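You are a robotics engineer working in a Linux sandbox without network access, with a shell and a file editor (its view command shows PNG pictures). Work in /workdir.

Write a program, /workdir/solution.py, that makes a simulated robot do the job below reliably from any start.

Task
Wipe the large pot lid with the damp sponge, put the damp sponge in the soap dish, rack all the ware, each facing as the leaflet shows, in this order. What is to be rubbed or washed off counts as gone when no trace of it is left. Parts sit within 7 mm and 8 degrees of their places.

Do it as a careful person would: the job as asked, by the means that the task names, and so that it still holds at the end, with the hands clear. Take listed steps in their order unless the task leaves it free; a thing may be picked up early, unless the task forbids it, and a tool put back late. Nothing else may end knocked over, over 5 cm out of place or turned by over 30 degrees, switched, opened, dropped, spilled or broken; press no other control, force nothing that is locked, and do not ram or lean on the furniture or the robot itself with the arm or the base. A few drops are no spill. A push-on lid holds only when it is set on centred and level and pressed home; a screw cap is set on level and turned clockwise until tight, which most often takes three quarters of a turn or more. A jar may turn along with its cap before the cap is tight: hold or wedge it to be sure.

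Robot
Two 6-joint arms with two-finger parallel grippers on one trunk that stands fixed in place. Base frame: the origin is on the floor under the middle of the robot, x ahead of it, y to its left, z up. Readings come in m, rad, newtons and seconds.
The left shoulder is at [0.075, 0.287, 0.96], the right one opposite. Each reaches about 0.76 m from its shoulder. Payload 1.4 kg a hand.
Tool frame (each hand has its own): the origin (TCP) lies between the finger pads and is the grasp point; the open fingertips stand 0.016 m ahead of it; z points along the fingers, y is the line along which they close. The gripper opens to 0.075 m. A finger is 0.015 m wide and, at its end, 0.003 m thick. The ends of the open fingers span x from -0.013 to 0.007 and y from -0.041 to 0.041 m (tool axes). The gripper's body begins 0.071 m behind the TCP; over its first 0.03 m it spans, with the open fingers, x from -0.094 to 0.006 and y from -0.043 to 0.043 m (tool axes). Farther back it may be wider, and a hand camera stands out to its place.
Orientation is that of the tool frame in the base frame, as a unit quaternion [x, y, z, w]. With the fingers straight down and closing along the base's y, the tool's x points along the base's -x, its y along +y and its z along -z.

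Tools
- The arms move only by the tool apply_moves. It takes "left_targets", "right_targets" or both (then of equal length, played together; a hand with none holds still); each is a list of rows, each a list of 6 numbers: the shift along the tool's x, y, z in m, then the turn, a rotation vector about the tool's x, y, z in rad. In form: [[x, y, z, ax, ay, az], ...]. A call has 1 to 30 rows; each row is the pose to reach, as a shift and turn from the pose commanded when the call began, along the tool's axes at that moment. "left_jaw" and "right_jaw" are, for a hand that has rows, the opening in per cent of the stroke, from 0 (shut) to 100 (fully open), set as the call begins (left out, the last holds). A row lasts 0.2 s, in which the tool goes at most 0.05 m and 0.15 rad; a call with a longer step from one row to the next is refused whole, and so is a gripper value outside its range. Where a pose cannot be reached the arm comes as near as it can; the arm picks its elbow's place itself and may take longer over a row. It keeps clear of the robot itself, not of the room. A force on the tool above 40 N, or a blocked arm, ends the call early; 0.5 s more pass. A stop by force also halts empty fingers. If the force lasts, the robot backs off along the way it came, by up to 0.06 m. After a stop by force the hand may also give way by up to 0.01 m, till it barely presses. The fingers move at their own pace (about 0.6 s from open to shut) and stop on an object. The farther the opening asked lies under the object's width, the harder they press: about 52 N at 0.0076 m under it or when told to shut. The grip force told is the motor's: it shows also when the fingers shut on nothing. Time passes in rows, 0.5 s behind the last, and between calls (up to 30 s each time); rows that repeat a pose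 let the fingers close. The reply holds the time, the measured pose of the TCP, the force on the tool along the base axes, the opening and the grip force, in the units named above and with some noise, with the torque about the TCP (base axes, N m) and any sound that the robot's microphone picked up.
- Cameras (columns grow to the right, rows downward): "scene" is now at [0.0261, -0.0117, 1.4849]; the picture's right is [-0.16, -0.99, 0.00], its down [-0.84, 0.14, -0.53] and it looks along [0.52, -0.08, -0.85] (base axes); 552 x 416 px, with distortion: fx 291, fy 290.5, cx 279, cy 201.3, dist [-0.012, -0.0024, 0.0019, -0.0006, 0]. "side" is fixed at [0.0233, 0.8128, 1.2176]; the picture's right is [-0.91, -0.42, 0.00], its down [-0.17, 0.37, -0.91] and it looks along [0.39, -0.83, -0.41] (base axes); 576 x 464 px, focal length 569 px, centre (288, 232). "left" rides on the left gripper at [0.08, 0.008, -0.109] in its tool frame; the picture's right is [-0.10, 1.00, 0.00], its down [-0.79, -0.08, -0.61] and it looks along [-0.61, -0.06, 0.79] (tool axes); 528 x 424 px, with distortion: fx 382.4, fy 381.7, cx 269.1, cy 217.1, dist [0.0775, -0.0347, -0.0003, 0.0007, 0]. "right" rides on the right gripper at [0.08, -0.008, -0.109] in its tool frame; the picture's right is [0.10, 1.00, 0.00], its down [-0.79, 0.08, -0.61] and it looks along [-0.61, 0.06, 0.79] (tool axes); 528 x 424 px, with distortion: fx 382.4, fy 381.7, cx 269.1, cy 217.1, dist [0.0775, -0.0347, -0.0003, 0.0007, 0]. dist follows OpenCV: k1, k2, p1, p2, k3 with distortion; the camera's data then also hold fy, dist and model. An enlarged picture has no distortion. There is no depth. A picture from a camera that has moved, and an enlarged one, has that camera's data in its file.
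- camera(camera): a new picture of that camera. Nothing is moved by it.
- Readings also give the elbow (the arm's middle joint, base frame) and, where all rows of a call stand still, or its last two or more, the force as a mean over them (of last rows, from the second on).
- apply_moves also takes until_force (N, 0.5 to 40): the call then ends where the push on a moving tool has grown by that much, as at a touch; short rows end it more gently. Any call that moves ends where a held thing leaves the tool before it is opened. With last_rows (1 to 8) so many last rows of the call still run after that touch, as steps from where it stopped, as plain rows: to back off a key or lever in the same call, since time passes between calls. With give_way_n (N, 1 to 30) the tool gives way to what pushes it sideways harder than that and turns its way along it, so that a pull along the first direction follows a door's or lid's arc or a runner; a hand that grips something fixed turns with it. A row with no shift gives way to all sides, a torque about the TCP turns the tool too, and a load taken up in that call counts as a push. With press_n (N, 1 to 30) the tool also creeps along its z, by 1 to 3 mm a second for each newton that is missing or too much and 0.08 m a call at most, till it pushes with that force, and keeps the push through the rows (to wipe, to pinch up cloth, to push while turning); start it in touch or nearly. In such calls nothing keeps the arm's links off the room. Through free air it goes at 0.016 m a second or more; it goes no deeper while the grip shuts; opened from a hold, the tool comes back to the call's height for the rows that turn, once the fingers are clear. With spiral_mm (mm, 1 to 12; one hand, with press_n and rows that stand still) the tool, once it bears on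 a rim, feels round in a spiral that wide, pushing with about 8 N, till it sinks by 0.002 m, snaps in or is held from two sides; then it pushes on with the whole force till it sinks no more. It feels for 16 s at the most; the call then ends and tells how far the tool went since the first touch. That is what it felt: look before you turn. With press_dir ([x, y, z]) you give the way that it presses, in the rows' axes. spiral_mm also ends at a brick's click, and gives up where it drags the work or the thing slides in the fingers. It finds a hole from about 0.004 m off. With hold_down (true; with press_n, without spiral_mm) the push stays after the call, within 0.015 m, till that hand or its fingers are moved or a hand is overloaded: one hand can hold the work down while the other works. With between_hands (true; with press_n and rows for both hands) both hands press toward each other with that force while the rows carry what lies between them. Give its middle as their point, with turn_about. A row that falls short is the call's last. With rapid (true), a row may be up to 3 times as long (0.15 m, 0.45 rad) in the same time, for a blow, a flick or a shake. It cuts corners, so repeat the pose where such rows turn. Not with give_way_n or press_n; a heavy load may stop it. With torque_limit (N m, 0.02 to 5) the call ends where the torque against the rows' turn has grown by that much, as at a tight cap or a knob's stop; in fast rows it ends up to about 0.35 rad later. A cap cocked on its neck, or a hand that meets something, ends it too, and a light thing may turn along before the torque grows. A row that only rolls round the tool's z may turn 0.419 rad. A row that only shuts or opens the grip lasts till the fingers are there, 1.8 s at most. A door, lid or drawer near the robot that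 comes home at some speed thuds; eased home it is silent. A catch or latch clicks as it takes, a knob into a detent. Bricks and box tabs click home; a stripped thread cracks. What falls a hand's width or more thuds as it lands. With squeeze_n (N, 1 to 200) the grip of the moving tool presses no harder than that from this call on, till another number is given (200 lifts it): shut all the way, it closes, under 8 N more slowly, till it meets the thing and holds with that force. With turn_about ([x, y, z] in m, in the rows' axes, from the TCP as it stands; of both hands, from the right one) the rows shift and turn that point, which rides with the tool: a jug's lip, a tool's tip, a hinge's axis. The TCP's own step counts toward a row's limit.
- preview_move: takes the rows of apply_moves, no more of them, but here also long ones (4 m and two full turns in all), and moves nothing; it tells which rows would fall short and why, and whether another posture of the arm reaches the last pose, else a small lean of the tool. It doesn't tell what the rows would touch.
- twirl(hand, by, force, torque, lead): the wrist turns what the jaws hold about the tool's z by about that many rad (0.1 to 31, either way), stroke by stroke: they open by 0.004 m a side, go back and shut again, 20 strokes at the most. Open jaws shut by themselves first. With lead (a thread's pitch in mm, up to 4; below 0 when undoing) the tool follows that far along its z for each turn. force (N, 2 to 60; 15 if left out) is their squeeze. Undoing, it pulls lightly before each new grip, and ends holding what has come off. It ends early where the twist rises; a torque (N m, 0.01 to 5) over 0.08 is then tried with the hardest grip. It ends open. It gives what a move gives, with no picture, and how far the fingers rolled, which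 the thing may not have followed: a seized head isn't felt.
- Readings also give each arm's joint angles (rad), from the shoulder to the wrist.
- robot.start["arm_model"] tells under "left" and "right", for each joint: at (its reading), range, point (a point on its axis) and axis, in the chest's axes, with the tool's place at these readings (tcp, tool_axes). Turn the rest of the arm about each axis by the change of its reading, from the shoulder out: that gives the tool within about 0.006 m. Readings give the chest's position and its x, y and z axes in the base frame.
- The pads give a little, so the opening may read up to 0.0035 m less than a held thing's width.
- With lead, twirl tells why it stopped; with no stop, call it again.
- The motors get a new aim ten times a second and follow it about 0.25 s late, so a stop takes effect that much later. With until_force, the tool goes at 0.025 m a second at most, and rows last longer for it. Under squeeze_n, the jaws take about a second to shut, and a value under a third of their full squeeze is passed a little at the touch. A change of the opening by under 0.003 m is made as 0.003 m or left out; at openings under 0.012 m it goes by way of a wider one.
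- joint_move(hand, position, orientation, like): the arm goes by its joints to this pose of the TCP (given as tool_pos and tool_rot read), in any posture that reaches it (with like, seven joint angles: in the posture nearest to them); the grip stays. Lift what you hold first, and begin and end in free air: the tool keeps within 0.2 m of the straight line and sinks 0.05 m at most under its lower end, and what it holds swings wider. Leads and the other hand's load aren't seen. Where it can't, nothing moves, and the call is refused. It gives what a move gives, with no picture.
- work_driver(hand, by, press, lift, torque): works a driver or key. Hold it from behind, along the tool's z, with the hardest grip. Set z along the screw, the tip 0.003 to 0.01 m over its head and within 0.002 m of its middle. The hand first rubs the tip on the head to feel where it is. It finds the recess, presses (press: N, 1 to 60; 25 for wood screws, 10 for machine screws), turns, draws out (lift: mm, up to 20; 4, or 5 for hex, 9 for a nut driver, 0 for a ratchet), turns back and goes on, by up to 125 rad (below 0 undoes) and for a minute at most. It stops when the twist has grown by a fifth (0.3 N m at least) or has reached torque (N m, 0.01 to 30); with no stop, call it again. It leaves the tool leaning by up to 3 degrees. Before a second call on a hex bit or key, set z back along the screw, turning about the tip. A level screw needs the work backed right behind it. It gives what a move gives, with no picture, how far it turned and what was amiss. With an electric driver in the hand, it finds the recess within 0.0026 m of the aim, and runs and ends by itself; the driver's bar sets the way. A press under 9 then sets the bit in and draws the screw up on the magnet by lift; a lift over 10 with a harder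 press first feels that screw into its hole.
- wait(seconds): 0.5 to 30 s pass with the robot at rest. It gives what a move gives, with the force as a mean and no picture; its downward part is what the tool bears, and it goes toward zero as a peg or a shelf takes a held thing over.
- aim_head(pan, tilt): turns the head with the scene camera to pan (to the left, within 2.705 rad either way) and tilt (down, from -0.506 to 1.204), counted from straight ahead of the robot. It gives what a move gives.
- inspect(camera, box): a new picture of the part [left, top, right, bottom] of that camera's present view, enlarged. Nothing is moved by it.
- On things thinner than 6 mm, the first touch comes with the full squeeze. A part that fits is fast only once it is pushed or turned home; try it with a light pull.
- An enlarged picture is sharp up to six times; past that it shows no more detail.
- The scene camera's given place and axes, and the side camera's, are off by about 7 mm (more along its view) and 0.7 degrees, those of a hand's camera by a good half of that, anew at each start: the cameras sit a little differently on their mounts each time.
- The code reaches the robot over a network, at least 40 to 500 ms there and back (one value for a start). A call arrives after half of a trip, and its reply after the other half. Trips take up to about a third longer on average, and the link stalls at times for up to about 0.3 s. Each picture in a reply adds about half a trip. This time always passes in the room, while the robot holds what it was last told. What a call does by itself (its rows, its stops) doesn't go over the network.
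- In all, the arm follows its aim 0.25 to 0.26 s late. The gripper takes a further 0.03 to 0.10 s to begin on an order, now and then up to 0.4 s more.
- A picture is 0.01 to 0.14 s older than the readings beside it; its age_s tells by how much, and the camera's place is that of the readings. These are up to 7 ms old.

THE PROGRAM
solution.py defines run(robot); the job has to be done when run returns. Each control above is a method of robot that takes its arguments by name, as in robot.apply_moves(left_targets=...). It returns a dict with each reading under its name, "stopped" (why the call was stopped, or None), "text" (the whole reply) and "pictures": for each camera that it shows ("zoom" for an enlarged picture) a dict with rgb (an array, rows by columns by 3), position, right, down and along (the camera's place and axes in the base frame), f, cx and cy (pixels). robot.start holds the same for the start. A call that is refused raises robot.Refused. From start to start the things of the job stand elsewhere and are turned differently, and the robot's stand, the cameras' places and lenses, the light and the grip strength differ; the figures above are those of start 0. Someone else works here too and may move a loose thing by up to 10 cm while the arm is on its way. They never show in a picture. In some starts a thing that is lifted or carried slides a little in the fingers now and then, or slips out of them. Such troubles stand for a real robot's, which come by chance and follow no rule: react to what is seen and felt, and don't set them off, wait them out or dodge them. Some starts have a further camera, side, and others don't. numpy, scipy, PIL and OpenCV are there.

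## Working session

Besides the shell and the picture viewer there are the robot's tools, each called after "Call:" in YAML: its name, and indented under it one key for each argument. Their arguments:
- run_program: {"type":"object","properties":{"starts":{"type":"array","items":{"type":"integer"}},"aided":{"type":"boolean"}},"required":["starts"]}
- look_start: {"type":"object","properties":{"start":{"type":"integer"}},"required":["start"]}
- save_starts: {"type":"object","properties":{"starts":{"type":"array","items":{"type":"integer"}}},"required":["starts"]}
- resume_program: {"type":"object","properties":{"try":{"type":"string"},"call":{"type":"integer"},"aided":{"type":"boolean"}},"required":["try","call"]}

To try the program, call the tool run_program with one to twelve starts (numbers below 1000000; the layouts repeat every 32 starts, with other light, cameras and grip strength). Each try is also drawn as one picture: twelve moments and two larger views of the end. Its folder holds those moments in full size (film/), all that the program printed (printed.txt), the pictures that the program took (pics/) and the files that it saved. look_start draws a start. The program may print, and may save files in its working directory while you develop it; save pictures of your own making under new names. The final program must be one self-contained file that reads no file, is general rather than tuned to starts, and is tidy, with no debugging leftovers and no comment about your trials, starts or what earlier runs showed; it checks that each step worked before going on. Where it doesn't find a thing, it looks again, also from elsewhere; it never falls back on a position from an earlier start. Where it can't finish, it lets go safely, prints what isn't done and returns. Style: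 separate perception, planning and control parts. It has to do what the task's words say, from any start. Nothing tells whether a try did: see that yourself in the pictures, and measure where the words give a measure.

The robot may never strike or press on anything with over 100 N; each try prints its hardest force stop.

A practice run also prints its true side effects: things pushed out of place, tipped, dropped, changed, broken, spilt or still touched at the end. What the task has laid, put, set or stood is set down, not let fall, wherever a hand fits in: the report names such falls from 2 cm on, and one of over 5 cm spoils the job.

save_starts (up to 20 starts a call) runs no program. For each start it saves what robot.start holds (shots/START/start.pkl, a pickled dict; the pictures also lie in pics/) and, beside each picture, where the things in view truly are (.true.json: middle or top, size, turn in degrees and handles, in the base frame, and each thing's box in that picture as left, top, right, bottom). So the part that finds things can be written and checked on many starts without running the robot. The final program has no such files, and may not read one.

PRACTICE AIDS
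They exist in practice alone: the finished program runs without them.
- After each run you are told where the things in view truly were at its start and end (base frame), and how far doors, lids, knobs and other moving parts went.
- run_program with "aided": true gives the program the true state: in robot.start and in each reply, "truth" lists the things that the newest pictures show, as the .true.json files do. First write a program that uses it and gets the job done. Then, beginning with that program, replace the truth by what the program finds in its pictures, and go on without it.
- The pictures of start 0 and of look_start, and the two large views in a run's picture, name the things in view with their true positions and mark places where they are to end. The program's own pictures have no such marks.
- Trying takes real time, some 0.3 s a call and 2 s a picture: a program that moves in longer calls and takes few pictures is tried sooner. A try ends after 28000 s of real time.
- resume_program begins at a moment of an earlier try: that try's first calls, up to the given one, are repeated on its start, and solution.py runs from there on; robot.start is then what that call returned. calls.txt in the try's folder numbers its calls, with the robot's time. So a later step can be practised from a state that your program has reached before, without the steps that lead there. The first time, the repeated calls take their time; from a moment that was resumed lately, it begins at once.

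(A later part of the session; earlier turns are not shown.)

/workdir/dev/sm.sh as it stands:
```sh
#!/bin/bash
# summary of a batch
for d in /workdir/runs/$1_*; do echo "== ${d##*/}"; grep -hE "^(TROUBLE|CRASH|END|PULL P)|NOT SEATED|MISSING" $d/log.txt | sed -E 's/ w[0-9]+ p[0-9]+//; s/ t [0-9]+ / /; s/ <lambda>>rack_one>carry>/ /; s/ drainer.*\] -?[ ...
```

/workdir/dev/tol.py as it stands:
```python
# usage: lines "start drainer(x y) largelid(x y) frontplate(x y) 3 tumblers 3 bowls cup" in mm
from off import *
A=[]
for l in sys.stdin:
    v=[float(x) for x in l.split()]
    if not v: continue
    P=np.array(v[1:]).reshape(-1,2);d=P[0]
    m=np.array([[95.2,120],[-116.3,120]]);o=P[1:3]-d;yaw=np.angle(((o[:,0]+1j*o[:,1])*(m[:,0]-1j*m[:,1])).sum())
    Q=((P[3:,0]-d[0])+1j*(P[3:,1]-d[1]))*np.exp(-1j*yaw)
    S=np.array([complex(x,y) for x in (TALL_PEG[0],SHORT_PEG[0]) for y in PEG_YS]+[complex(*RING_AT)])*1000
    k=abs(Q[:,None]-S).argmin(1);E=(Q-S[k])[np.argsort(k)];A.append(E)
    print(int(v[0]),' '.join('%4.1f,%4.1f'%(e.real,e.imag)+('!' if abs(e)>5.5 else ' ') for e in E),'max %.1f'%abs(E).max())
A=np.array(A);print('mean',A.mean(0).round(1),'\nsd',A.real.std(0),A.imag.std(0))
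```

Call:
run_program:
  starts: [83,84,88,89,91,92,95,80,85,79,86,82]

```text
start 83: the program ran to its end; ended at 1408 s after 867 calls; force stops 0; side effects: none; picture: runs/042_start83/film.png
truly, at the start (base frame, m): 
truly, at the end (base frame, m): damp sponge middle [0.307, -0.016, 0.76]; large pot lid middle [0.645, 0.053, 0.841], turned -122.0 degrees; soap dish top [0.308, -0.019, 0.744], turned 81.0 degrees; dish drainer middle [0.551, -0.068, 0.773], turned -90.0 degrees; small pot lid middle [0.585, 0.052, 0.826], turned -91.0 degrees; steel snack plate middle [0.534, 0.053, 0.828], turned 86.0 degrees; steel snack plate middle [0.434, 0.053, 0.828], turned -100.0 degrees; steel snack plate middle [0.484, 0.053, 0.828], turned -72.0 degrees; steel tea tumbler middle [0.548, -0.091, 0.799], turned 83.0 degrees; steel tea tumbler middle [0.55, -0.167, 0.799], turned 64.0 degrees; steel tea tumbler middle [0.549, -0.244, 0.799], turned 144.0 degrees; steel chutney bowl middle [0.46, -0.165, 0.774], turned 76.0 degrees; steel chutney bowl middle [0.456, -0.091, 0.774], turned 48.0 degrees; steel chutney bowl middle [0.457, -0.244, 0.774], turned 120.0 degrees; cutlery cup middle [0.643, -0.166, 0.801], turned 28.0 degrees
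undone: []

start 84: the program ran to its end; ended at 1323 s after 780 calls; force stops 0; side effects: none; picture: runs/042_start84/film.png
truly, at the start (base frame, m): 
truly, at the end (base frame, m): damp sponge middle [0.343, 0.081, 0.76]; large pot lid middle [0.684, 0.168, 0.841], turned -62.0 degrees; soap dish top [0.345, 0.077, 0.744], turned -100.0 degrees; dish drainer middle [0.597, 0.042, 0.773], turned -86.0 degrees; small pot lid middle [0.624, 0.164, 0.826], turned 57.0 degrees; steel snack plate middle [0.573, 0.16, 0.827], turned -89.0 degrees; steel snack plate middle [0.473, 0.154, 0.828], turned -80.0 degrees; steel snack plate middle [0.523, 0.157, 0.828], turned 92.0 degrees; steel tea tumbler middle [0.612, -0.133, 0.799], turned 97.0 degrees; steel tea tumbler middle [0.598, 0.021, 0.799], turned 127.0 degrees; steel tea tumbler middle [0.605, -0.057, 0.799], turned 88.0 degrees; steel chutney bowl middle [0.515, -0.061, 0.774], turned 69.0 degrees; steel chutney bowl middle [0.517, -0.139, 0.774], turned -144.0 degrees; steel chutney bowl middle [0.506, 0.014, 0.774], turned 50.0 degrees; cutlery cup middle [0.696, -0.051, 0.801], turned -95.0 degrees
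undone: []

start 88: the program ran to its end; ended at 1618 s after 1090 calls; force stops 0; side effects: none; picture: runs/042_start88/film.png
truly, at the start (base frame, m): 
truly, at the end (base frame, m): damp sponge middle [0.376, 0.072, 0.76]; large pot lid middle [0.699, 0.115, 0.841], turned -116.0 degrees; soap dish top [0.378, 0.072, 0.744], turned 0.0 degrees; dish drainer middle [0.608, -0.007, 0.773], turned -89.0 degrees; small pot lid middle [0.64, 0.114, 0.826], turned 67.0 degrees; steel snack plate middle [0.588, 0.113, 0.828], turned -95.0 degrees; steel snack plate middle [0.538, 0.112, 0.828], turned -80.0 degrees; steel snack plate middle [0.488, 0.111, 0.828], turned -68.0 degrees; steel tea tumbler middle [0.613, -0.18, 0.799], turned 127.0 degrees; steel tea tumbler middle [0.61, -0.031, 0.799], turned -138.0 degrees; steel tea tumbler middle [0.613, -0.106, 0.799], turned 71.0 degrees; steel chutney bowl middle [0.518, -0.028, 0.774], turned -168.0 degrees; steel chutney bowl middle [0.52, -0.106, 0.774], turned 61.0 degrees; steel chutney bowl middle [0.518, -0.184, 0.774], turned -125.0 degrees; cutlery cup middle [0.703, -0.104, 0.801], turned -62.0 degrees
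Trouble: the small lid is not in the fingers.
Trouble: the tumbler is not in the fingers.
Trouble: the bowl is not in the fingers.
Trouble: there is no way to the place of the cutlery cup.
Trouble: there is no way to the place of the cutlery cup.
undone: []

start 89: the program ran to its end; ended at 1686 s after 1146 calls; force stops 0; side effects: none; picture: runs/042_start89/film.png
truly, at the start (base frame, m): 
truly, at the end (base frame, m): damp sponge middle [0.388, 0.001, 0.76]; large pot lid middle [0.694, 0.071, 0.841], turned -122.0 degrees; soap dish top [0.387, -0.003, 0.744], turned -88.0 degrees; dish drainer middle [0.6, -0.05, 0.773], turned -90.0 degrees; small pot lid middle [0.635, 0.07, 0.826], turned 95.0 degrees; steel snack plate middle [0.583, 0.07, 0.828], turned -96.0 degrees; steel snack plate middle [0.533, 0.07, 0.828], turned -90.0 degrees; steel snack plate middle [0.483, 0.07, 0.828], turned -62.0 degrees; steel tea tumbler middle [0.604, -0.072, 0.799], turned 80.0 degrees; steel tea tumbler middle [0.602, -0.147, 0.799], turned 47.0 degrees; steel tea tumbler middle [0.601, -0.224, 0.799], turned 150.0 degrees; steel chutney bowl middle [0.511, -0.148, 0.774], turned -128.0 degrees; steel chutney bowl middle [0.508, -0.07, 0.774], turned 44.0 degrees; steel chutney bowl middle [0.507, -0.223, 0.774], turned 117.0 degrees; cutlery cup middle [0.693, -0.149, 0.801], turned 122.0 degrees
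Trouble: the large lid is not where it was.
Trouble: the fingers do not get round the plate.
undone: []

start 91: the program ran to its end; ended at 1741 s after 1094 calls; force stops 0; side effects: none; picture: runs/042_start91/film.png
truly, at the start (base frame, m): 
truly, at the end (base frame, m): damp sponge middle [0.324, 0.105, 0.76]; large pot lid middle [0.641, 0.173, 0.84], turned -108.0 degrees; soap dish top [0.326, 0.103, 0.744], turned -86.0 degrees; dish drainer middle [0.544, 0.055, 0.773], turned -91.0 degrees; small pot lid middle [0.581, 0.174, 0.826], turned -92.0 degrees; steel snack plate middle [0.53, 0.175, 0.828], turned -87.0 degrees; steel snack plate middle [0.43, 0.177, 0.828], turned -91.0 degrees; steel snack plate middle [0.48, 0.176, 0.827], turned 50.0 degrees; steel tea tumbler middle [0.542, -0.119, 0.799], turned 137.0 degrees; steel tea tumbler middle [0.546, 0.034, 0.799], turned 154.0 degrees; steel tea tumbler middle [0.545, -0.044, 0.799], turned 88.0 degrees; steel chutney bowl middle [0.454, 0.036, 0.774], turned -129.0 degrees; steel chutney bowl middle [0.453, -0.04, 0.774], turned 94.0 degrees; steel chutney bowl middle [0.448, -0.117, 0.774], turned 163.0 degrees; cutlery cup middle [0.635, -0.046, 0.801], turned -148.0 degrees
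Trouble: the small lid is not where it was.
undone: []

start 92: the program ran to its end; ended at 1272 s after 954 calls; force stops 0; side effects: none; picture: runs/042_start92/film.png
truly, at the start (base frame, m): 
truly, at the end (base frame, m): damp sponge middle [0.323, -0.08, 0.76]; large pot lid middle [0.655, -0.043, 0.841], turned -88.0 degrees; soap dish top [0.325, -0.083, 0.744], turned -89.0 degrees; dish drainer middle [0.557, -0.16, 0.773], turned -92.0 degrees; small pot lid middle [0.595, -0.041, 0.826], turned 34.0 degrees; steel snack plate middle [0.544, -0.039, 0.828], turned 88.0 degrees; steel snack plate middle [0.444, -0.036, 0.828], turned -85.0 degrees; steel snack plate middle [0.494, -0.038, 0.828], turned -68.0 degrees; steel tea tumbler middle [0.559, -0.181, 0.799], turned 75.0 degrees; steel tea tumbler middle [0.551, -0.257, 0.799], turned 110.0 degrees; steel tea tumbler middle [0.551, -0.335, 0.799], turned 132.0 degrees; steel chutney bowl middle [0.464, -0.179, 0.774], turned 91.0 degrees; steel chutney bowl middle [0.464, -0.253, 0.774], turned 83.0 degrees; steel chutney bowl middle [0.46, -0.332, 0.774], turned -86.0 degrees; cutlery cup middle [0.645, -0.26, 0.801], turned 97.0 degrees
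undone: []

start 95: the program ran to its end; ended at 1289 s after 846 calls; force stops 0; side effects: none; picture: runs/042_start95/film.png
truly, at the start (base frame, m): 
truly, at the end (base frame, m): damp sponge middle [0.395, -0.021, 0.76]; large pot lid middle [0.738, 0.029, 0.841], turned 93.0 degrees; soap dish top [0.398, -0.021, 0.744], turned 166.0 degrees; dish drainer middle [0.639, -0.087, 0.773], turned -92.0 degrees; small pot lid middle [0.678, 0.032, 0.826], turned 94.0 degrees; steel snack plate middle [0.576, 0.035, 0.828], turned -96.0 degrees; steel snack plate middle [0.527, 0.037, 0.828], turned 81.0 degrees; steel snack plate middle [0.626, 0.034, 0.828], turned -28.0 degrees; steel tea tumbler middle [0.636, -0.261, 0.799], turned 137.0 degrees; steel tea tumbler middle [0.64, -0.109, 0.799], turned 165.0 degrees; steel tea tumbler middle [0.638, -0.186, 0.799], turned 130.0 degrees; steel chutney bowl middle [0.542, -0.262, 0.774], turned 112.0 degrees; steel chutney bowl middle [0.546, -0.18, 0.774], turned -136.0 degrees; steel chutney bowl middle [0.549, -0.104, 0.774], turned -160.0 degrees; cutlery cup middle [0.729, -0.189, 0.801], turned -94.0 degrees
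undone: []

start 80: the program ran to its end; ended at 1709 s after 979 calls; force stops 0; side effects: none; picture: runs/042_start80/film.png
truly, at the start (base frame, m): 
truly, at the end (base frame, m): damp sponge middle [0.442, -0.066, 0.76]; large pot lid middle [0.756, 0.023, 0.84], turned -87.0 degrees; soap dish top [0.441, -0.066, 0.744], turned -91.0 degrees; dish drainer middle [0.668, -0.101, 0.773], turned -87.0 degrees; small pot lid middle [0.696, 0.02, 0.826], turned 50.0 degrees; steel snack plate middle [0.644, 0.018, 0.827], turned 98.0 degrees; steel snack plate middle [0.544, 0.013, 0.828], turned -84.0 degrees; steel snack plate middle [0.594, 0.015, 0.827], turned -95.0 degrees; steel tea tumbler middle [0.666, -0.122, 0.799], turned 142.0 degrees; steel tea tumbler middle [0.675, -0.201, 0.799], turned -168.0 degrees; steel tea tumbler middle [0.678, -0.274, 0.799], turned 109.0 degrees; steel chutney bowl middle [0.581, -0.204, 0.774], turned -125.0 degrees; steel chutney bowl middle [0.579, -0.129, 0.774], turned 83.0 degrees; steel chutney bowl middle [0.585, -0.281, 0.774], turned -107.0 degrees; cutlery cup middle [0.765, -0.196, 0.801], turned 62.0 degrees
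undone: []

start 85: the program ran to its end; ended at 1565 s after 1071 calls; force stops 0; side effects: none; picture: runs/042_start85/film.png
truly, at the start (base frame, m): 
truly, at the end (base frame, m): damp sponge middle [0.437, 0.025, 0.76]; large pot lid middle [0.767, 0.137, 0.841], turned 104.0 degrees; soap dish top [0.438, 0.025, 0.744], turned -91.0 degrees; dish drainer middle [0.676, 0.015, 0.773], turned -89.0 degrees; small pot lid middle [0.707, 0.136, 0.826], turned 134.0 degrees; steel snack plate middle [0.655, 0.135, 0.827], turned -132.0 degrees; steel snack plate middle [0.605, 0.134, 0.828], turned -98.0 degrees; steel snack plate middle [0.556, 0.133, 0.827], turned -94.0 degrees; steel tea tumbler middle [0.677, -0.007, 0.799], turned 97.0 degrees; steel tea tumbler middle [0.68, -0.083, 0.799], turned 151.0 degrees; steel tea tumbler middle [0.683, -0.162, 0.799], turned 92.0 degrees; steel chutney bowl middle [0.591, -0.165, 0.774], turned 87.0 degrees; steel chutney bowl middle [0.586, -0.006, 0.774], turned 61.0 degrees; steel chutney bowl middle [0.589, -0.084, 0.774], turned 77.0 degrees; cutlery cup middle [0.771, -0.082, 0.801], turned 88.0 degrees
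Trouble: the large lid is not where it was.
Trouble: the fingers do not get behind the drainer's wire.
undone: []

start 79: the program ran to its end; ended at 1340 s after 938 calls; force stops 0; side effects: none; picture: runs/042_start79/film.png
truly, at the start (base frame, m): 
truly, at the end (base frame, m): damp sponge middle [0.4, 0.045, 0.76]; large pot lid middle [0.703, 0.117, 0.841], turned 167.0 degrees; soap dish top [0.4, 0.046, 0.744], turned -89.0 degrees; dish drainer middle [0.613, -0.006, 0.773], turned -88.0 degrees; small pot lid middle [0.643, 0.116, 0.826], turned 77.0 degrees; steel snack plate middle [0.591, 0.114, 0.827], turned 87.0 degrees; steel snack plate middle [0.541, 0.112, 0.828], turned -84.0 degrees; steel snack plate middle [0.492, 0.11, 0.828], turned 91.0 degrees; steel tea tumbler middle [0.617, -0.105, 0.799], turned 127.0 degrees; steel tea tumbler middle [0.615, -0.027, 0.799], turned 35.0 degrees; steel tea tumbler middle [0.621, -0.179, 0.799], turned 83.0 degrees; steel chutney bowl middle [0.526, -0.106, 0.774], turned -103.0 degrees; steel chutney bowl middle [0.526, -0.184, 0.774], turned -26.0 degrees; steel chutney bowl middle [0.524, -0.03, 0.774], turned -157.0 degrees; cutlery cup middle [0.709, -0.101, 0.801], turned -153.0 degrees
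undone: []

start 86: the program ran to its end; ended at 1640 s after 984 calls; force stops 0; side effects: none; picture: runs/042_start86/film.png
truly, at the start (base frame, m): 
truly, at the end (base frame, m): damp sponge middle [0.336, 0.016, 0.76]; large pot lid middle [0.702, 0.077, 0.841], turned 116.0 degrees; soap dish top [0.332, 0.016, 0.744], turned -108.0 degrees; dish drainer middle [0.612, -0.046, 0.773], turned -88.0 degrees; small pot lid middle [0.643, 0.076, 0.826], turned 78.0 degrees; steel snack plate middle [0.591, 0.074, 0.827], turned -93.0 degrees; steel snack plate middle [0.541, 0.072, 0.828], turned -83.0 degrees; steel snack plate middle [0.491, 0.071, 0.828], turned 98.0 degrees; steel tea tumbler middle [0.614, -0.068, 0.799], turned 141.0 degrees; steel tea tumbler middle [0.616, -0.222, 0.799], turned 126.0 degrees; steel tea tumbler middle [0.619, -0.145, 0.799], turned 104.0 degrees; steel chutney bowl middle [0.526, -0.225, 0.774], turned -114.0 degrees; steel chutney bowl middle [0.526, -0.147, 0.774], turned -160.0 degrees; steel chutney bowl middle [0.522, -0.07, 0.774], turned -173.0 degrees; cutlery cup middle [0.709, -0.141, 0.801], turned 161.0 degrees
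Trouble: the right arm was stopped on its way.
undone: []

start 82: the program ran to its end; ended at 723 s after 438 calls; force stops 0; side effects: none; picture: runs/042_start82/film.png
truly, at the start (base frame, m): 
truly, at the end (base frame, m): 
undone: ['racking a large lid', 'racking a small lid', 'racking a plate', 'racking a plate', 'racking a plate', 'racking a bowl', 'racking a bowl', 'racking a bowl']
```

```bash
cd /workdir/dev && export OMP_NUM_THREADS=1 && ./sm.sh 042 150 | grep -v "^END \[\]"; python3 tol.py <<'D' | cut -c1-3,76-
83 551 -68 645 53 434 53 548 -91 550 -167 549 -244 460 -165 456 -91 457 -244 643 -166
84 597 42 684 168 473 154 612 -133 598 21 605 -57 515 -61 517 -139 506 14 696 -51
88 608 -7 699 115 488 111 613 -180 610 -31 613 -106 518 -28 520 -106 518 -184 703 -104
89 600 -50 694 71 483 70 604 -72 602 -147 601 -224 511 -148 508 -70 507 -223 693 -149
91 544 55 641 173 430 177 542 -119 546 34 545 -44 454 36 453 -40 448 -117 635 -46
92 557 -160 655 -43 444 -36 559 -181 551 -257 551 -335 464 -179 464 -253 460 -332 645 -260
95 639 -87 738 29 527 37 636 -261 640 -109 638 -186 542 -262 546 -180 549 -104 729 -189
80 668 -101 756 23 544 13 666 -122 675 -201 678 -274 581 -204 579 -129 585 -281 765 -196
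85 676 15 767 137 556 133 677 -7 680 -83 683 -162 591 -165 586 -6 589 -84 771 -82
79 613 -6 703 117 492 110 617 -105 615 -27 621 -179 526 -106 526 -184 524 -30 709 -101
86 612 -46 702 77 491 71 614 -68 616 -222 619 -145 526 -225 526 -147 522 -70 709 -141
D
```

```text
== 042_start79
== 042_start80
PULL Pull(y=0.065, slide=np.float64(0.03790792258447078)) c378
== 042_start82
END ['racking a large lid', 'racking a small lid', 'racking a plate', 'racking a plate', 'racking a plate', 'racking a bowl', 'racking a bowl', 'racki
== 042_start83
== 042_start84
== 042_start85
TROUBLE the large lid is not where it was c157 <lambda>>wipe_lid>take_up>grasp>look_closely
PULL Pull(y=0.065, slide=np.float64(0.037941373298705165)) c402
PULL Pull(y=0.065, slide=np.float64(0.023607163246660623)) c428
TROUBLE the fingers do not get behind the drainer's wire c433 draw_drainer_near
PULL Pull(y=0.065, slide=np.float64(0.008288332736208229)) c449
== 042_start86
TROUBLE the right arm was stopped on its way c859 put>go>travel
== 042_start88
TROUBLE the small lid is not in the fingers c383 take>check_grip
TROUBLE the tumbler is not in the fingers c560 take>check_grip
TROUBLE the bowl is not in the fingers c718 take>check_grip
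TROUBLE there is no way to the place of the cutlery cup c946 put>way_to
TROUBLE there is no way to the place of the cutlery cup c1014 put>way_to
== 042_start89
TROUBLE the large lid is not where it was c235 <lambda>>wipe_lid>clean>turn_lid>look_closely
TROUBLE the fingers do not get round the plate c664 take>grasp
== 042_start91
TROUBLE the small lid is not where it was c441 take>grasp>look_closely
== 042_start92
== 042_start95
83 0.3  max 3.7
84 1.3  max 3.9
88 1.4  max 3.4
89 1.5  max 4.0
91 1.3  max 3.5
92 0.7  max 3.3
95 0.6  max 3.5
80 2.2  max 3.2
85 1.4  max 3.6
79 0.5  max 2.7
86 0.3  max 3.7
mea] 
sd ]
```

```bash
cd /workdir; grep -hE "^  (shut|lifted) plate" runs/042_*/log.txt | awk '{printf "%s%s", ($1=="shut"?" ":">"), $4}'; echo; for f in runs/042_*/log.txt; do grep -q "held thing left" $f && grep -B3 "held thing left" $f | grep -E "shut|lifted|hover|  in |held thing" | sed -E 's/ F \[.*//; s/: the held.*//; s/call [0-9]+ apply_moves//; s/  +/ /g' | tr '\n' ';' | sed "s#^#${f:5:11} #" | cut -c1-400 && echo; done | grep .; F='s/ w[0-9]+ p[0-9]+//; s/  +/ /g; s/; the commanded.*//'; grep -B6 -A3 "TROUBLE there is no way" runs/042_start88/log.txt | sed -E "$F" | cut -c1-130 | head -22; echo; grep -B8 -A3 "TROUBLE the fingers do not get behind" runs/042_start85/log.txt | sed -E "$F" | cut -c1-150; f=$(ls runs/042_start82/d*survey.jpg | tail -1); cp $f pics/a.jpg
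```

```text
 5.9>2.0 5.9>3.0 5.9>2.0 5.3>2.3 4.4 5.3>2.1 5.1>2.1 6.2>2.3 5.9>2.1 4.6 7.0>2.4 4.6 4.2 5.6>4.9 5.3>2.1 6.2>2.0 6.1>2.2 7.0>2.2 6.4>4.5 6.1>2.2 5.1>1.9 7.0>4.5 6.4>2.2 6.4>2.2 6.3>4.7 6.3>2.0 6.0>3.7 4.7 5.0 6.0>2.2 5.3>2.0 5.3>2.3 5.5>2.1 6.0>2.1 5.6>2.2 7.0>3.2 4.8 4.8 4.8 6.8>3.6 5.0 5.2>3.6 4.4 5.6>2.2 5.0 5.6>2.0 5.3>2.0 6.8>2.1 6.1>3.3 6.2>4.1 5.2>2.0 5.0 5.1>2.0 4.9 4.9 5.7>2.3 6.1>3.4 6.8>2.3 6.8>3.4 7.2>3.0 4.9 4.9 5.3>2.3 5.5>2.0 5.9>2.0 6.6>2.0
042_start86  shut cutlery cup open 57.3; lifted cutlery cup open 56.8; t 1432.5 stopped in row 7 (right hand);
042_start88  shut small lid open 29.2; t 644.5 stopped in row 7 (left hand); shut tumbler open 51.1; t 901.4 stopped in row 6 (right hand); shut bowl open 61.9; t 1153.3 stopped in row 6 (right hand);
 in cutlery cup open 56.6 F [ 3.9 0.8 -1.5] miss [ 3.6 1. 2.6 6.3 -26.4 -2.2] ['4.6'] t 1447 c933
 in cutlery cup open 56.6 F [-3.9 -1.2 4.6] miss [ 4.1 0.1 7.6 7.4 -33.7 -4.7] ['8.6'] t 1449 c934
 in cutlery cup open 56.1 F [-5.2 -2.6 9.7] miss [ 17.3 3.2 24.6 26.6 -102.9 -6.4] ['30.2'] t 1452 c938
 hover cutlery cup open 56.1 F [ 3.7 0.5 -0.4] miss [ 0.6 -0.8 -4.5 -3.2 1.7 0.1] [] t 1459 c944
 fit held cutlery cup 0.90 [ 11.2 0.6 -20.4 -6.4 311.4 2.5] d099
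 sighted
TROUBLE there is no way to the place of the cutlery cup t 1459 c946 <lambda>>rack_one>carry>put>way_to
 hover cutlery cup open 56.1 F [-0.3 0.3 -0.1] miss [-1.3 -0.6 0.6 1.6 -3. -2.5] [] t 1466 c952
 fit held cutlery cup 0.90 [ 1.3 0.5 -1.1 -7.1 1.3 4.5] d101
 in cutlery cup open 56.1 F [-1.8 -0.6 0.1] miss [ 1. -1. 1.2 -4.3 -1.7 2.1] ['1.9'] t 1473 c959
--
 in cutlery cup open 56.1 F [ 3.8 1.3 -1.2] miss [ 4.6 0.4 1.3 3.6 -8.7 1.8] ['4.8'] t 1522 c1001
 in cutlery cup open 56.1 F [-7.9 -1.8 5.2] miss [ 4.3 -0.7 7.1 -7.9 -22.6 -4.7] ['8.3'] t 1524 c1002
 in cutlery cup open 55.9 F [-5.9 -2.8 11.5] miss [ 14.6 -1.5 23.5 -8.9 -87.2 -15.4] ['27.7'] t 1527 c1006
 hover cutlery cup open 55.7 F [ 2.6 0.9 -0.3] miss [ 1.2 0.1 -1. -1.3 3.9 -2.9] [] t 1534 c1012
 fit held cutlery cup 0.92 [ 9.2 0.5 -16.8 -7.1 221.2 2.6] d108
 sighted
TROUBLE there is no way to the place of the cutlery cup t 1534 c1014 <lambda>>rack_one>carry>put>way_to
 hover cutlery cup open 55.7 F [-0.2 0.4 1.2] miss [ 3.1 -0.9 -1.4 -3. 3. -6.4] [] t 1542 c1020
 fit held cutlery cup 0.87 [-0.2 0.1 0. -4. 12.9 2.1] d110
 in cutlery cup open 55.7 F [-1. 0.4 -0.3] miss [-1.3 -0.9 1.2 -2.5 -3.3 0.4] ['2.0'] t 1548 c1027

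 at large lid [411.9 269.5 0. ] 0
PULL Pull(y=0.065, slide=np.float64(0.037941373298705165)) t 636 c402
 call 406 apply_moves t 658.2 stopped in row 13 (left hand): the force on the tool changed by as much as was asked
 drawn [ 1.8 -0.8 -0.1] [ 5.3 3. 2.1 9.7 -18.5 5.8]
survey seated 14 d039 drainer [-14.3 1.6] 0.5 t 676 c428
PULL Pull(y=0.065, slide=np.float64(0.023607163246660623)) t 676 c428
 call 432 apply_moves t 701.6 stopped in row 13 (left hand): the force on the tool changed by as much as was asked
 call 433 apply_moves t 702.9 stopped in row 2 (left hand): the force on the tool changed by as much as was asked
TROUBLE the fingers do not get behind the drainer's wire t 703 c433 draw_drainer_near
survey seated 14 d041 drainer [-29.6 2. ] 1.6 t 714 c449
PULL Pull(y=0.065, slide=np.float64(0.008288332736208229)) t 714 c449
 call 455 apply_moves t 740.1 stopped in row 13 (left hand): the force on the tool changed by as much as was asked
```

View /workdir/pics/a.jpg

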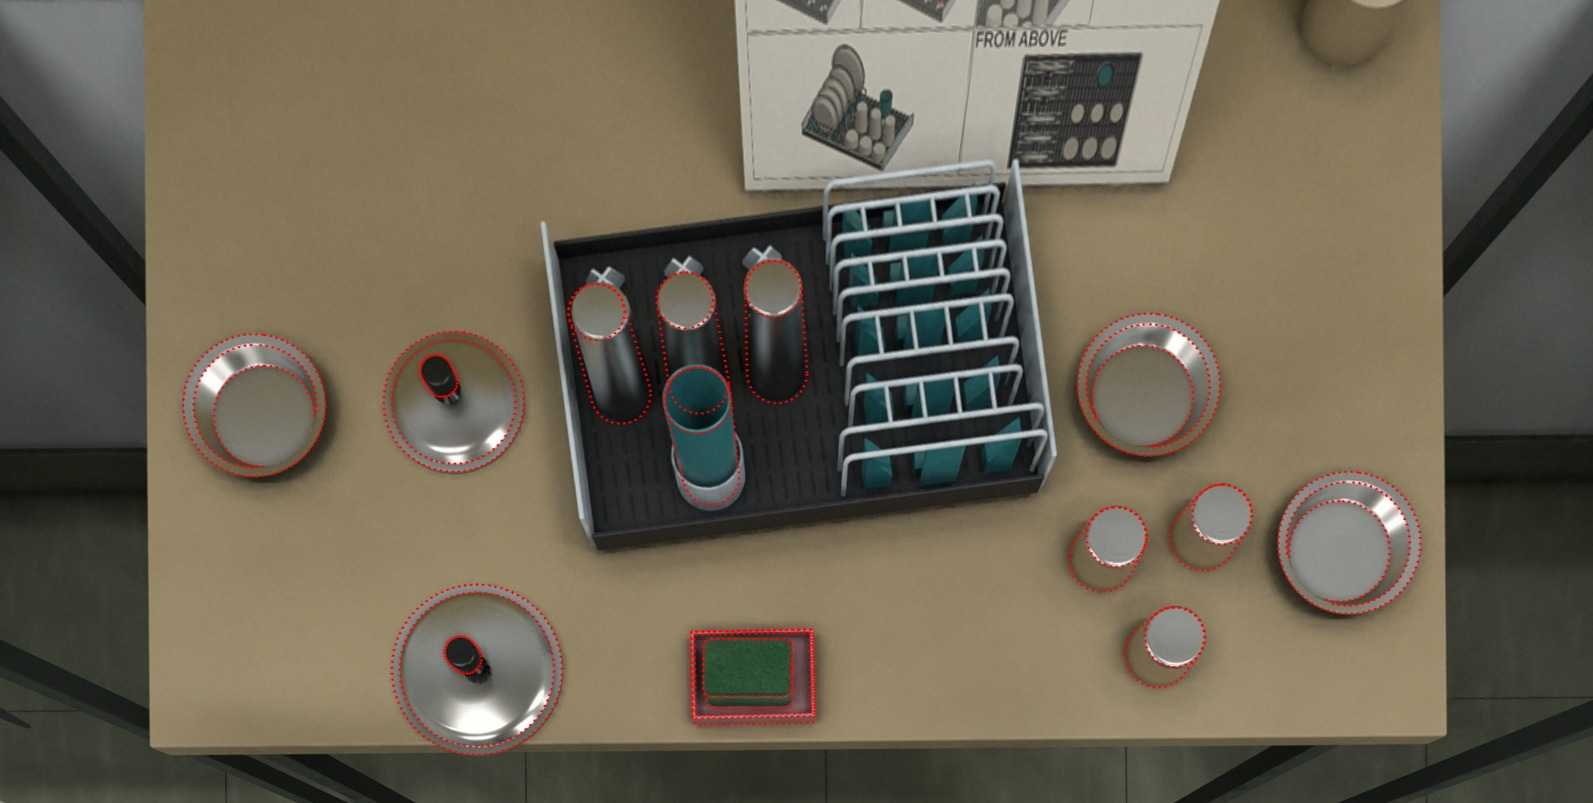

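```bash
cd /workdir && cp -r src dev/src_042 && wc -l src/*.py && cat build.sh && cat src/90_job.py
```

```text
   153 src/00_geometry.py
   251 src/10_models.py
   329 src/20_camera.py
   235 src/30_things.py
   128 src/40_kinematics.py
   141 src/50_planning.py
   150 src/60_grasps.py
   314 src/65_strategy.py
   121 src/70_control.py
   174 src/80_workplace.py
   197 src/85_steps.py
   214 src/90_job.py
  2407 total
#!/bin/bash
# build.sh [experiment.py] : joins src/*.py into solution.py; with an experiment the TRACE lines stay in
cd /workdir; cat src/*.py | grep -v '^ *TRACE(' > dev/sol.py; cp dev/sol.py solution.py
if [ -n "$1" ]; then cat src/*.py dev/debug.py "$1" > solution.py; fi
python3 -m py_compile solution.py
# ======================================================================================
# The job
# ======================================================================================

class Wiping:
    """One hand holds the large lid by its knob and turns it, the other rubs it with the sponge."""

    def __init__(self, handler, plan):
        self.handler, self.plan, self.swing = handler, plan, 0.0
        self.wiper, self.holder = handler.arms[plan.wiper], handler.arms[plan.holder]
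        self.lid, self.sponge = handler.site.the(LARGE_LID), handler.site.the(SPONGE)
        plan.at = shift(*self.lid.at[:2, 3], 0.0) @ spin(Z, heading(plan.at))

    def knob_move(self):
        grasp = spin(Z, heading(self.plan.at) + self.swing - heading(self.lid.at)) @ self.plan.knob_grasp
        return Move(0.0, self.plan.holder, self.lid, grasp, grasp)

    def take_up(self):
        """Take the sponge, by way of a rest on the lid if it cannot be taken in the right hold where it lies; then the knob."""
        handler, site, plan = self.handler, self.handler.site, self.plan
        move = grip_for_wiping(site, self.sponge, plan)
        if move is None or move.merit < GOOD:
            handler.carry(*plan_moves(site, [self.sponge], seat_on_dome(self.lid, heading(plan.at)))[:1])
            handler.park(plan.holder)
            move = grip_for_wiping(site, self.sponge, plan)
        if move is None:
            raise Trouble("the sponge is not yet where the wiping hand can take it")
        handler.take(move)
        self.wiper.in_hand = inverse(plan.hold)
        handler.go(plan.wiper, plan.aside(0.12))
        handler.grasp(self.knob_move())

    def swing_to(self, angle):
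        self.holder.follow(self.plan.on_knob(np.linspace(self.swing, angle, 5)[1:]), 0.1)
        self.holder.settle(0.002)
        self.swing = angle

    def turn_lid(self, facing):
        """Turn the lid, stroke by stroke, until this angle of it faces the wiping hand."""
        left = np.angle(np.exp(1j * (heading(self.plan.at) - facing - heading(self.lid.at))))
        while abs(left) > 0.04:
            stroke = np.clip(self.swing + left, -WIPE_SWING, WIPE_SWING) - self.swing
            if abs(stroke) > 0.04:
                self.swing_to(self.swing + stroke)
                left, self.lid.at = left - stroke, self.plan.at @ spin(Z, heading(self.lid.at) + stroke - heading(self.plan.at))
            else:
                self.holder.grip(BY_KNOB.release)
                self.holder.held = None
                self.swing_to(-self.swing)
                self.handler.look_closely(self.plan.holder, self.lid, 0.02)
                self.holder.follow([self.lid.at @ self.knob_move().grasp])
                if not self.handler.shut_on(self.knob_move()):
                    raise Trouble("the knob is not in the fingers")
        self.handler.check_grip(self.plan.holder)

    def rub(self, depth):
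        plan = self.plan
        self.wiper.follow([plan.stroke(0.0, 0.025), plan.stroke(0.0, 0.004)], 0.15)
        there_and_back = WIPE_ARC * np.array([0.0] + 2 * [0.5, 1.0, 0.5, 0.0, -0.5, -1.0, -0.5, 0.0])
        rubbed = self.wiper.follow(plan.stroke(there_and_back, -depth), 0.11)
        TRACE("rubbed", self.wiper, self.sponge)
        self.wiper.follow([plan.stroke(0.0, 0.025)], 0.15)
        self.handler.check_grip(plan.wiper)
        if not rubbed:
            raise Trouble("the sponge was stopped on the lid")

    def clean(self):
        """Rub along the stain and beyond its ends; while any of it shows, all round the lid."""
        along, around = [(degrees(-45, 45, 45), 0.008), (degrees(-66, 66, 44), 0.011)], [(degrees(-160, 160, 40), 0.011)]
        for rounds in [along] * self.handler.site.stain_seen + [around]:
            for facings, depth in rounds:
                now = np.angle(np.exp(1j * (heading(self.plan.at) - heading(self.lid.at))))
                for facing in facings if now < 0 else facings[::-1]:
                    self.turn_lid(facing)
                    self.rub(depth)
                self.wiper.follow([self.plan.aside(0.08)], 0.15)
                TRACE("seen", is_clean(self.holder.look(), self.lid))
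            if is_clean(self.holder.look(), self.lid):
                return
        raise Trouble("the stain does not come off")

    def finish(self):
        self.handler.let_go(self.plan.holder, self.holder.at @ shift(0.0, 0.0, -0.06))
        self.handler.park(self.plan.holder)


class Job(Handler):
    def __init__(self, robot):
        super().__init__(robot)
        self.wiped = False

    def recover(self):
        """Empty the hands, get them clear and look again."""
        for _ in range(3):
            try:
                self.free_hands()
                return self.site.drainer is None or self.survey()
            except (Trouble, self.robot.Refused) as trouble:
                print(f"More trouble: {trouble}.")
                TRACE("trouble", trouble)
        raise Trouble("the hands do not get clear")

    def attempt(self, step, tries):
        """Do a step; after trouble, recover and start it anew."""
        for _ in range(tries):
            try:
                step()
                return True
            except (Trouble, self.robot.Refused) as trouble:
                print(f"Trouble: {trouble}.")
                TRACE("trouble", trouble)
                self.recover()
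        return False

    def get_ready(self):
        self.park()
        self.find_drainer()
        self.survey()
        for hand in HANDS:
            self.calibrate(hand)
        if missing_from(self.site.things):
            self.survey()

    def wipe_lid(self):
        site = self.site
        if site.the(LARGE_LID).astray:
            self.carry(*righting_moves(site, site.the(LARGE_LID)))
            self.survey()
        lid, sponge, plan = site.the(LARGE_LID), site.the(SPONGE), plan_wipe(site)
        TRACE("wipe", plan)
        if covers(plan.at, sponge):
            self.carry(move_aside(site, sponge, plan))
        if norm(gap(plan.at, lid.at)[:2]) > 0.001:
            self.carry(direct_move(site, lid, seat_on_table(LARGE_LID, plan.at)))
            self.survey()
            if norm(gap(plan.at, site.the(LARGE_LID).at)[:2]) > 0.015:
                raise Trouble("the large lid is not where it was put")
        wiping = Wiping(self, plan)
        wiping.take_up()
        wiping.clean()
        self.wiped = True
        wiping.finish()
        seat = seat_in_dish(site.the(DISH))
        if ways_to_seat(self.planner(plan.wiper), seat, plan.hold[None])[0][0] < GOOD:
            seat = seat_on_dome(wiping.lid, heading(plan.at))
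        self.put(plan.wiper, seat)
        if seat.host.kind is DISH:
            self.survey()

    def put_sponge_away(self):
        """Bring the sponge into the dish; there, set it nearer the middle if it is off."""
        site = self.site
        for _ in range(3):
            sponge, seat = site.the(SPONGE), seat_in_dish(site.the(DISH))
            if not site.sponge_is_in_dish():
                self.carry(*plan_moves(site, [sponge], seat)[:1])
            elif move := not is_centred(sponge, seat.host) and direct_move(site, sponge, seat):
                self.carry(move)
            else:
                return
            self.survey()
        if not site.sponge_is_in_dish():
            raise Trouble("the sponge is not in the soap dish")

    def draw_drainer_near(self):
        """Where the far seats are at the edge of the arms' reach, hook the drainer's front wire and slide it a little nearer."""
        pull = plan_pull(self.site)
        TRACE("pull", pull)
        if pull:
            hand, way = way_to_pull(self.site, pull)
            arm = self.arms[hand]
            self.go(hand, way[0], 0.0)
            arm.settle()
            if arm.feel(way[1]) > 0.008:
                raise Trouble("the fingers do not get behind the drainer's wire")
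            arm.drag(way[2])
            TRACE("drawn", arm)
            arm.follow([nudged(arm.at, np.r_[0.006 * self.site.drainer[:3, 0], 0, 0, 0])], 0.03)
            arm.follow([arm.at @ shift(0.0, 0.0, -0.06)], 0.04)
            self.survey()

    def rack_one(self, move):
        self.carry(move)
        self.survey(move.thing if move.seat.racked else None)

    def rack_ware(self):
        for _ in range(4):
            self.attempt(self.draw_drainer_near, 1)
        tries = {(kind, astray): 6 if astray else 4 + 3 * kind.count for kind in WARE for astray in (False, True)}
        while moves := next_moves(self.site, [thing for kind in WARE for thing in self.site.loose(kind) if tries[kind, thing.astray]]):
            tries[moves[0].thing.kind, moves[0].thing.astray] -= 1
            self.attempt(lambda: self.rack_one(moves[0]), 1)
            TRACE("checkpoint", moves[0])

    def left_undone(self):
        site = self.site
        return (["wiping the large lid"] * (not self.wiped) + ["putting the sponge in the soap dish"] * (not site.sponge_is_in_dish())
                + [f"racking a {seat.kind.name}" for seat in site.open_seats()] + ["racking the ware"] * (not site.seats)
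                + [f"seating a {thing.kind.name} properly" for thing in site.things if thing.askew])

    def do(self):
        if (self.attempt(self.get_ready, 3) and self.attempt(lambda: self.wiped or self.wipe_lid(), 5)
                and self.attempt(self.put_sponge_away, 4)):
            self.rack_ware()


def run(robot):
    job = Job(robot)
    try:
        job.do()
    except Trouble as trouble:
        print(f"Giving up: {trouble}.")
    undone = job.left_undone()
    print(f"Not done: {'; '.join(undone)}." if undone else "The job is done.")
```

```bash
cd /workdir && cat src/85_steps.py
```

```text
# ======================================================================================
# Control: taking things and putting them down
# ======================================================================================

LOOSE_GRIP = 5.0


class Handler(Workplace):
    """Takes things and sets them down, and checks each of these steps."""

    def look_closely(self, hand, thing, reach):
        """Update a lying thing's pose from the hand's camera, unless too little of it shows."""
        view = self.arms[hand].look()
        carried_ = {arm.held: Thing(arm.held.kind, arm.at @ arm.in_hand) for arm in self.arms.values() if arm.held}
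        for other in (carried_.get(other, other) for other in self.site.things if other is not thing):
            if view.project(other.at[:3, 3])[1] < view.project(thing.at[:3, 3])[1]:
                view.hide(other.parts)
        if view.shows(thing.parts) > 0.1:
            at = sight_lying(view, thing, reach)
            if at is None:
                raise Trouble(f"the {thing.kind.name} is not where it was")
            thing.at = at

    def check_grip(self, hand):
        arm = self.arms[hand]
        least, most = HANDLING[arm.held.kind].widths
        if not least < arm.opening < most:
            name, arm.held = arm.held.kind.name, None
            raise Trouble(f"the {name} is not in the fingers")
        if arm.held.kind is PLATE:
            arm.in_hand = plate_in_fingers(arm.in_hand, arm.opening)

    def shut_on(self, move):
        """Shut the fingers gently, then firmly; tells whether they have a good bite of the thing."""
        arm, handling = self.arms[move.hand], HANDLING[move.thing.kind]
        arm.settle()
        arm.grip(0.0, min(handling.squeeze, 15.0))
        TRACE("shut", arm, move.thing)
        if not max(handling.bite, handling.widths[0]) < arm.opening < handling.widths[1]:
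            arm.grip(handling.jaw)
            return False
        arm.held, arm.in_hand = move.thing, inverse(move.hold)
        if move.thing.kind is not PLATE and handling.squeeze > 15.0:
            arm.grip(0.0, handling.squeeze)
        return True

    def grasp(self, move, depth=0.0):
        """Close in on a thing, looking at it twice on the way, and shut the fingers on it; failing that, a little deeper."""
        hand, thing, arm = move.hand, move.thing, self.arms[move.hand]
        self.go(hand, ways_to_take(thing.at @ move.grasp)[0], HANDLING[thing.kind].jaw)
        self.look_closely(hand, thing, 0.014)
        for deeper in (0.0, 0.002, 0.004):
            arm.follow(ways_to_take(thing.at @ move.grasp)[2 if deeper else 1:3], 0.1)
            arm.settle(0.0015)
            self.look_closely(hand, thing, 0.014 if deeper else 0.008)
            entry, grasp = ways_to_take(thing.at @ move.grasp)[3:5]
            arm.follow([entry])
            arm.settle(0.002)
            if arm.feel(nudged(grasp, gap(grasp, entry) * (depth + deeper) / ENTRY_BACK)) > 0.013:
                break
            if self.shut_on(move):
                return
        raise Trouble(f"the fingers do not get round the {thing.kind.name}")

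    def take(self, move):
        """Grasp and lift a thing.  A plate that does not line up with the fingers is put back and taken less deep."""
        arm, thing = self.arms[move.hand], move.thing
        for depth in (0.0, -0.0015, -0.003):
            if arm.held:
                self.put(move.hand, Seat(PLATE, thing.at, any_way_round=False))
            self.site.mishaps.append(thing.at @ move.grasp)
            self.grasp(move, depth)
            self.site.mishaps.pop()
            arm.follow([ways_to_take(thing.at @ move.grasp)[-1]], 0.05)
            arm.grip(0.0, HANDLING[thing.kind].squeeze)
            TRACE("lifted", arm, thing)
            self.check_grip(move.hand)
            if thing.kind is not PLATE or thing.astray or arm.opening < 0.003:
                return

    def way_to(self, hand, seat):
        (merit,), (way,) = ways_to_seat(self.planner(hand), seat, inverse(self.arms[hand].in_hand)[None])
        if merit == -np.inf:
            raise Trouble(f"there is no way to the place of the {seat.kind.name}")
        return way

    def take_aim(self, hand, seat, way):
        """The way to a seat, corrected by a look at the held thing and at what is to bear it."""
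        arm, was_in_hand, moved = self.arms[hand], self.arms[hand].in_hand, np.eye(4)
        self.check_grip(hand)
        view = arm.look()
        if seat.kind is not SPONGE:
            views = [view, self.around((arm.at @ arm.in_hand)[:3, 3])]
            seen = sight_held([view.seen_from(arm.at) for view in views], seat.kind, arm.in_hand, arm.opening)
            arm.in_hand = arm.in_hand if seen is None else seen
        if seat.host:
            was = seat.host.at
            self.look_closely(hand, seat.host, 0.02)
            moved = seat.host.at @ inverse(was)
            seat.at = moved @ seat.at
        if seat.racked:
            for thing in self.site.things:
                view.hide(Thing(thing.kind, arm.at @ arm.in_hand).parts if thing is arm.held else thing.parts, margin=6)
            fit = self.sight(hand, view, False)
            TRACE("sighted", arm, view, fit)
        return moved @ way @ was_in_hand @ inverse(arm.in_hand)

    def lower(self, hand, seat, way):
        """Go down a way by feel; tells whether the held thing got to its end.  For the last step a plate is held loosely."""
        arm = self.arms[hand]
        arm.follow(way[:2])
        arm.settle()
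        for T in way[2:-2]:
            left = arm.feel(T, 10.0)
            TRACE("in", arm, arm.held, left)
            self.check_grip(hand)
            if left > 0.012:
                return False
        if seat.kind is PLATE:
            arm.grip(0.0, LOOSE_GRIP)
        left = arm.feel(way[-2], 10.0)
        TRACE("in", arm, arm.held, left)
        if seat.kind is not PLATE:
            self.check_grip(hand)
        return left < 0.012 and gap(arm.at, way[-2])[2] < 0.007 if seat.racked else left < (0.03 if seat.kind is PLATE else 0.012)

    def put(self, hand, seat):
        arm, thing = self.arms[hand], self.arms[hand].held
        for _ in range(4):
            way = self.way_to(hand, seat)
            self.go(hand, way[0])
            TRACE("hover", arm, thing)
            way = self.take_aim(hand, seat, way)
            planner = self.planner(hand)
            if planner.ease(way).min() < -0.1 or planner.room(way, hand_points(arm.opening)).min() < -0.002:
                continue
            if self.lower(hand, seat, way):
                thing.at, thing.seat = (seat.rest, seat) if seat.racked else (way[-2] @ arm.in_hand, None)
                if thing.kind is PLATE and not seat.racked:
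                    thing.at = seat.at
                thing.astray = not seat.racked and toppled(thing.at)
                return self.let_go(hand, way[-1])
            self.site.mishaps.append(way[-2])
            arm.grip(0.0, HANDLING[thing.kind].squeeze)
            arm.follow([shift(0.0, 0.0, way[0][2, 3] - arm.at[2, 3]) @ arm.at], 0.04)
        raise Trouble(f"the {thing.kind.name} does not go into its place")

    def let_go(self, hand, *way_out):
        arm, thing = self.arms[hand], self.arms[hand].held
        arm.grip(max(HANDLING[thing.kind].release, arm.opening + 0.007))
        arm.held = None
        arm.follow(way_out, 0.05)
        TRACE("out", arm, thing)

    def carry(self, move=None):
        if move is None:
            raise Trouble("a thing cannot be brought to its place")
        TRACE("move", move)
        self.park(*(hand for hand in HANDS if hand != move.hand))
        seat, was = move.seat, copy(move.thing)
        self.take(move)
        if seat.host and seat.host.kind is DISH and lies_in(was, seat.host):
            as_the_hand_sees = pose(None, gap(move.thing.at, was.at)[:3])
            seat.host.at, seat = as_the_hand_sees @ seat.host.at, replace(seat, at=as_the_hand_sees @ seat.at, host=None)
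        self.put(move.hand, seat)

    def set_down(self, hand):
        """Get rid of a held thing: on the nearest free spot, or else on whatever lies under it."""
        arm, thing = self.arms[hand], self.arms[hand].held
        thing.at = arm.at @ arm.in_hand
        planner, hold = self.planner(hand), inverse(arm.in_hand)[None]
        seats = (Seat(thing.kind, spot @ spin(Z, turn))
                 for spot in self.site.free_spots(thing, 0.03) for turn in ([0.0] if thing.kind.round else degrees(0, 150, 30)))
        try:
            self.put(hand, next(seat for seat in seats if ways_to_seat(planner, seat, hold)[0][0] > 0.5))
        except (Trouble, StopIteration):
            if arm.held:
                lowest = min(part[:, 2].min() for part in Thing(thing.kind, arm.at @ arm.in_hand).parts)
                arm.follow([shift(0.0, 0.0, -lowest) @ arm.at], 0.025, until_force=8.0)
                self.let_go(hand, arm.at @ shift(0.0, 0.0, -0.05))

    def free_hands(self):
        """After trouble: empty both hands and get them clear of the things."""
        for hand in sorted(HANDS, key=lambda hand: not (self.arms[hand].held and self.arms[hand].held.kind is SPONGE)):
            arm = self.arms[hand]
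            if arm.held and not HANDLING[arm.held.kind].widths[0] < arm.opening:
                arm.held = None
            if not arm.held:
                arm.grip(max(arm.jaw, arm.opening + 0.012))
            if arm.at[2, 3] < 0.2:
                back = arm.at if arm.held else arm.at @ shift(0.0, 0.0, -0.03)
                arm.follow([back, shift(0.0, 0.0, 0.04) @ back], 0.05)
            if arm.held:
                self.set_down(hand)
            self.park(hand)
```

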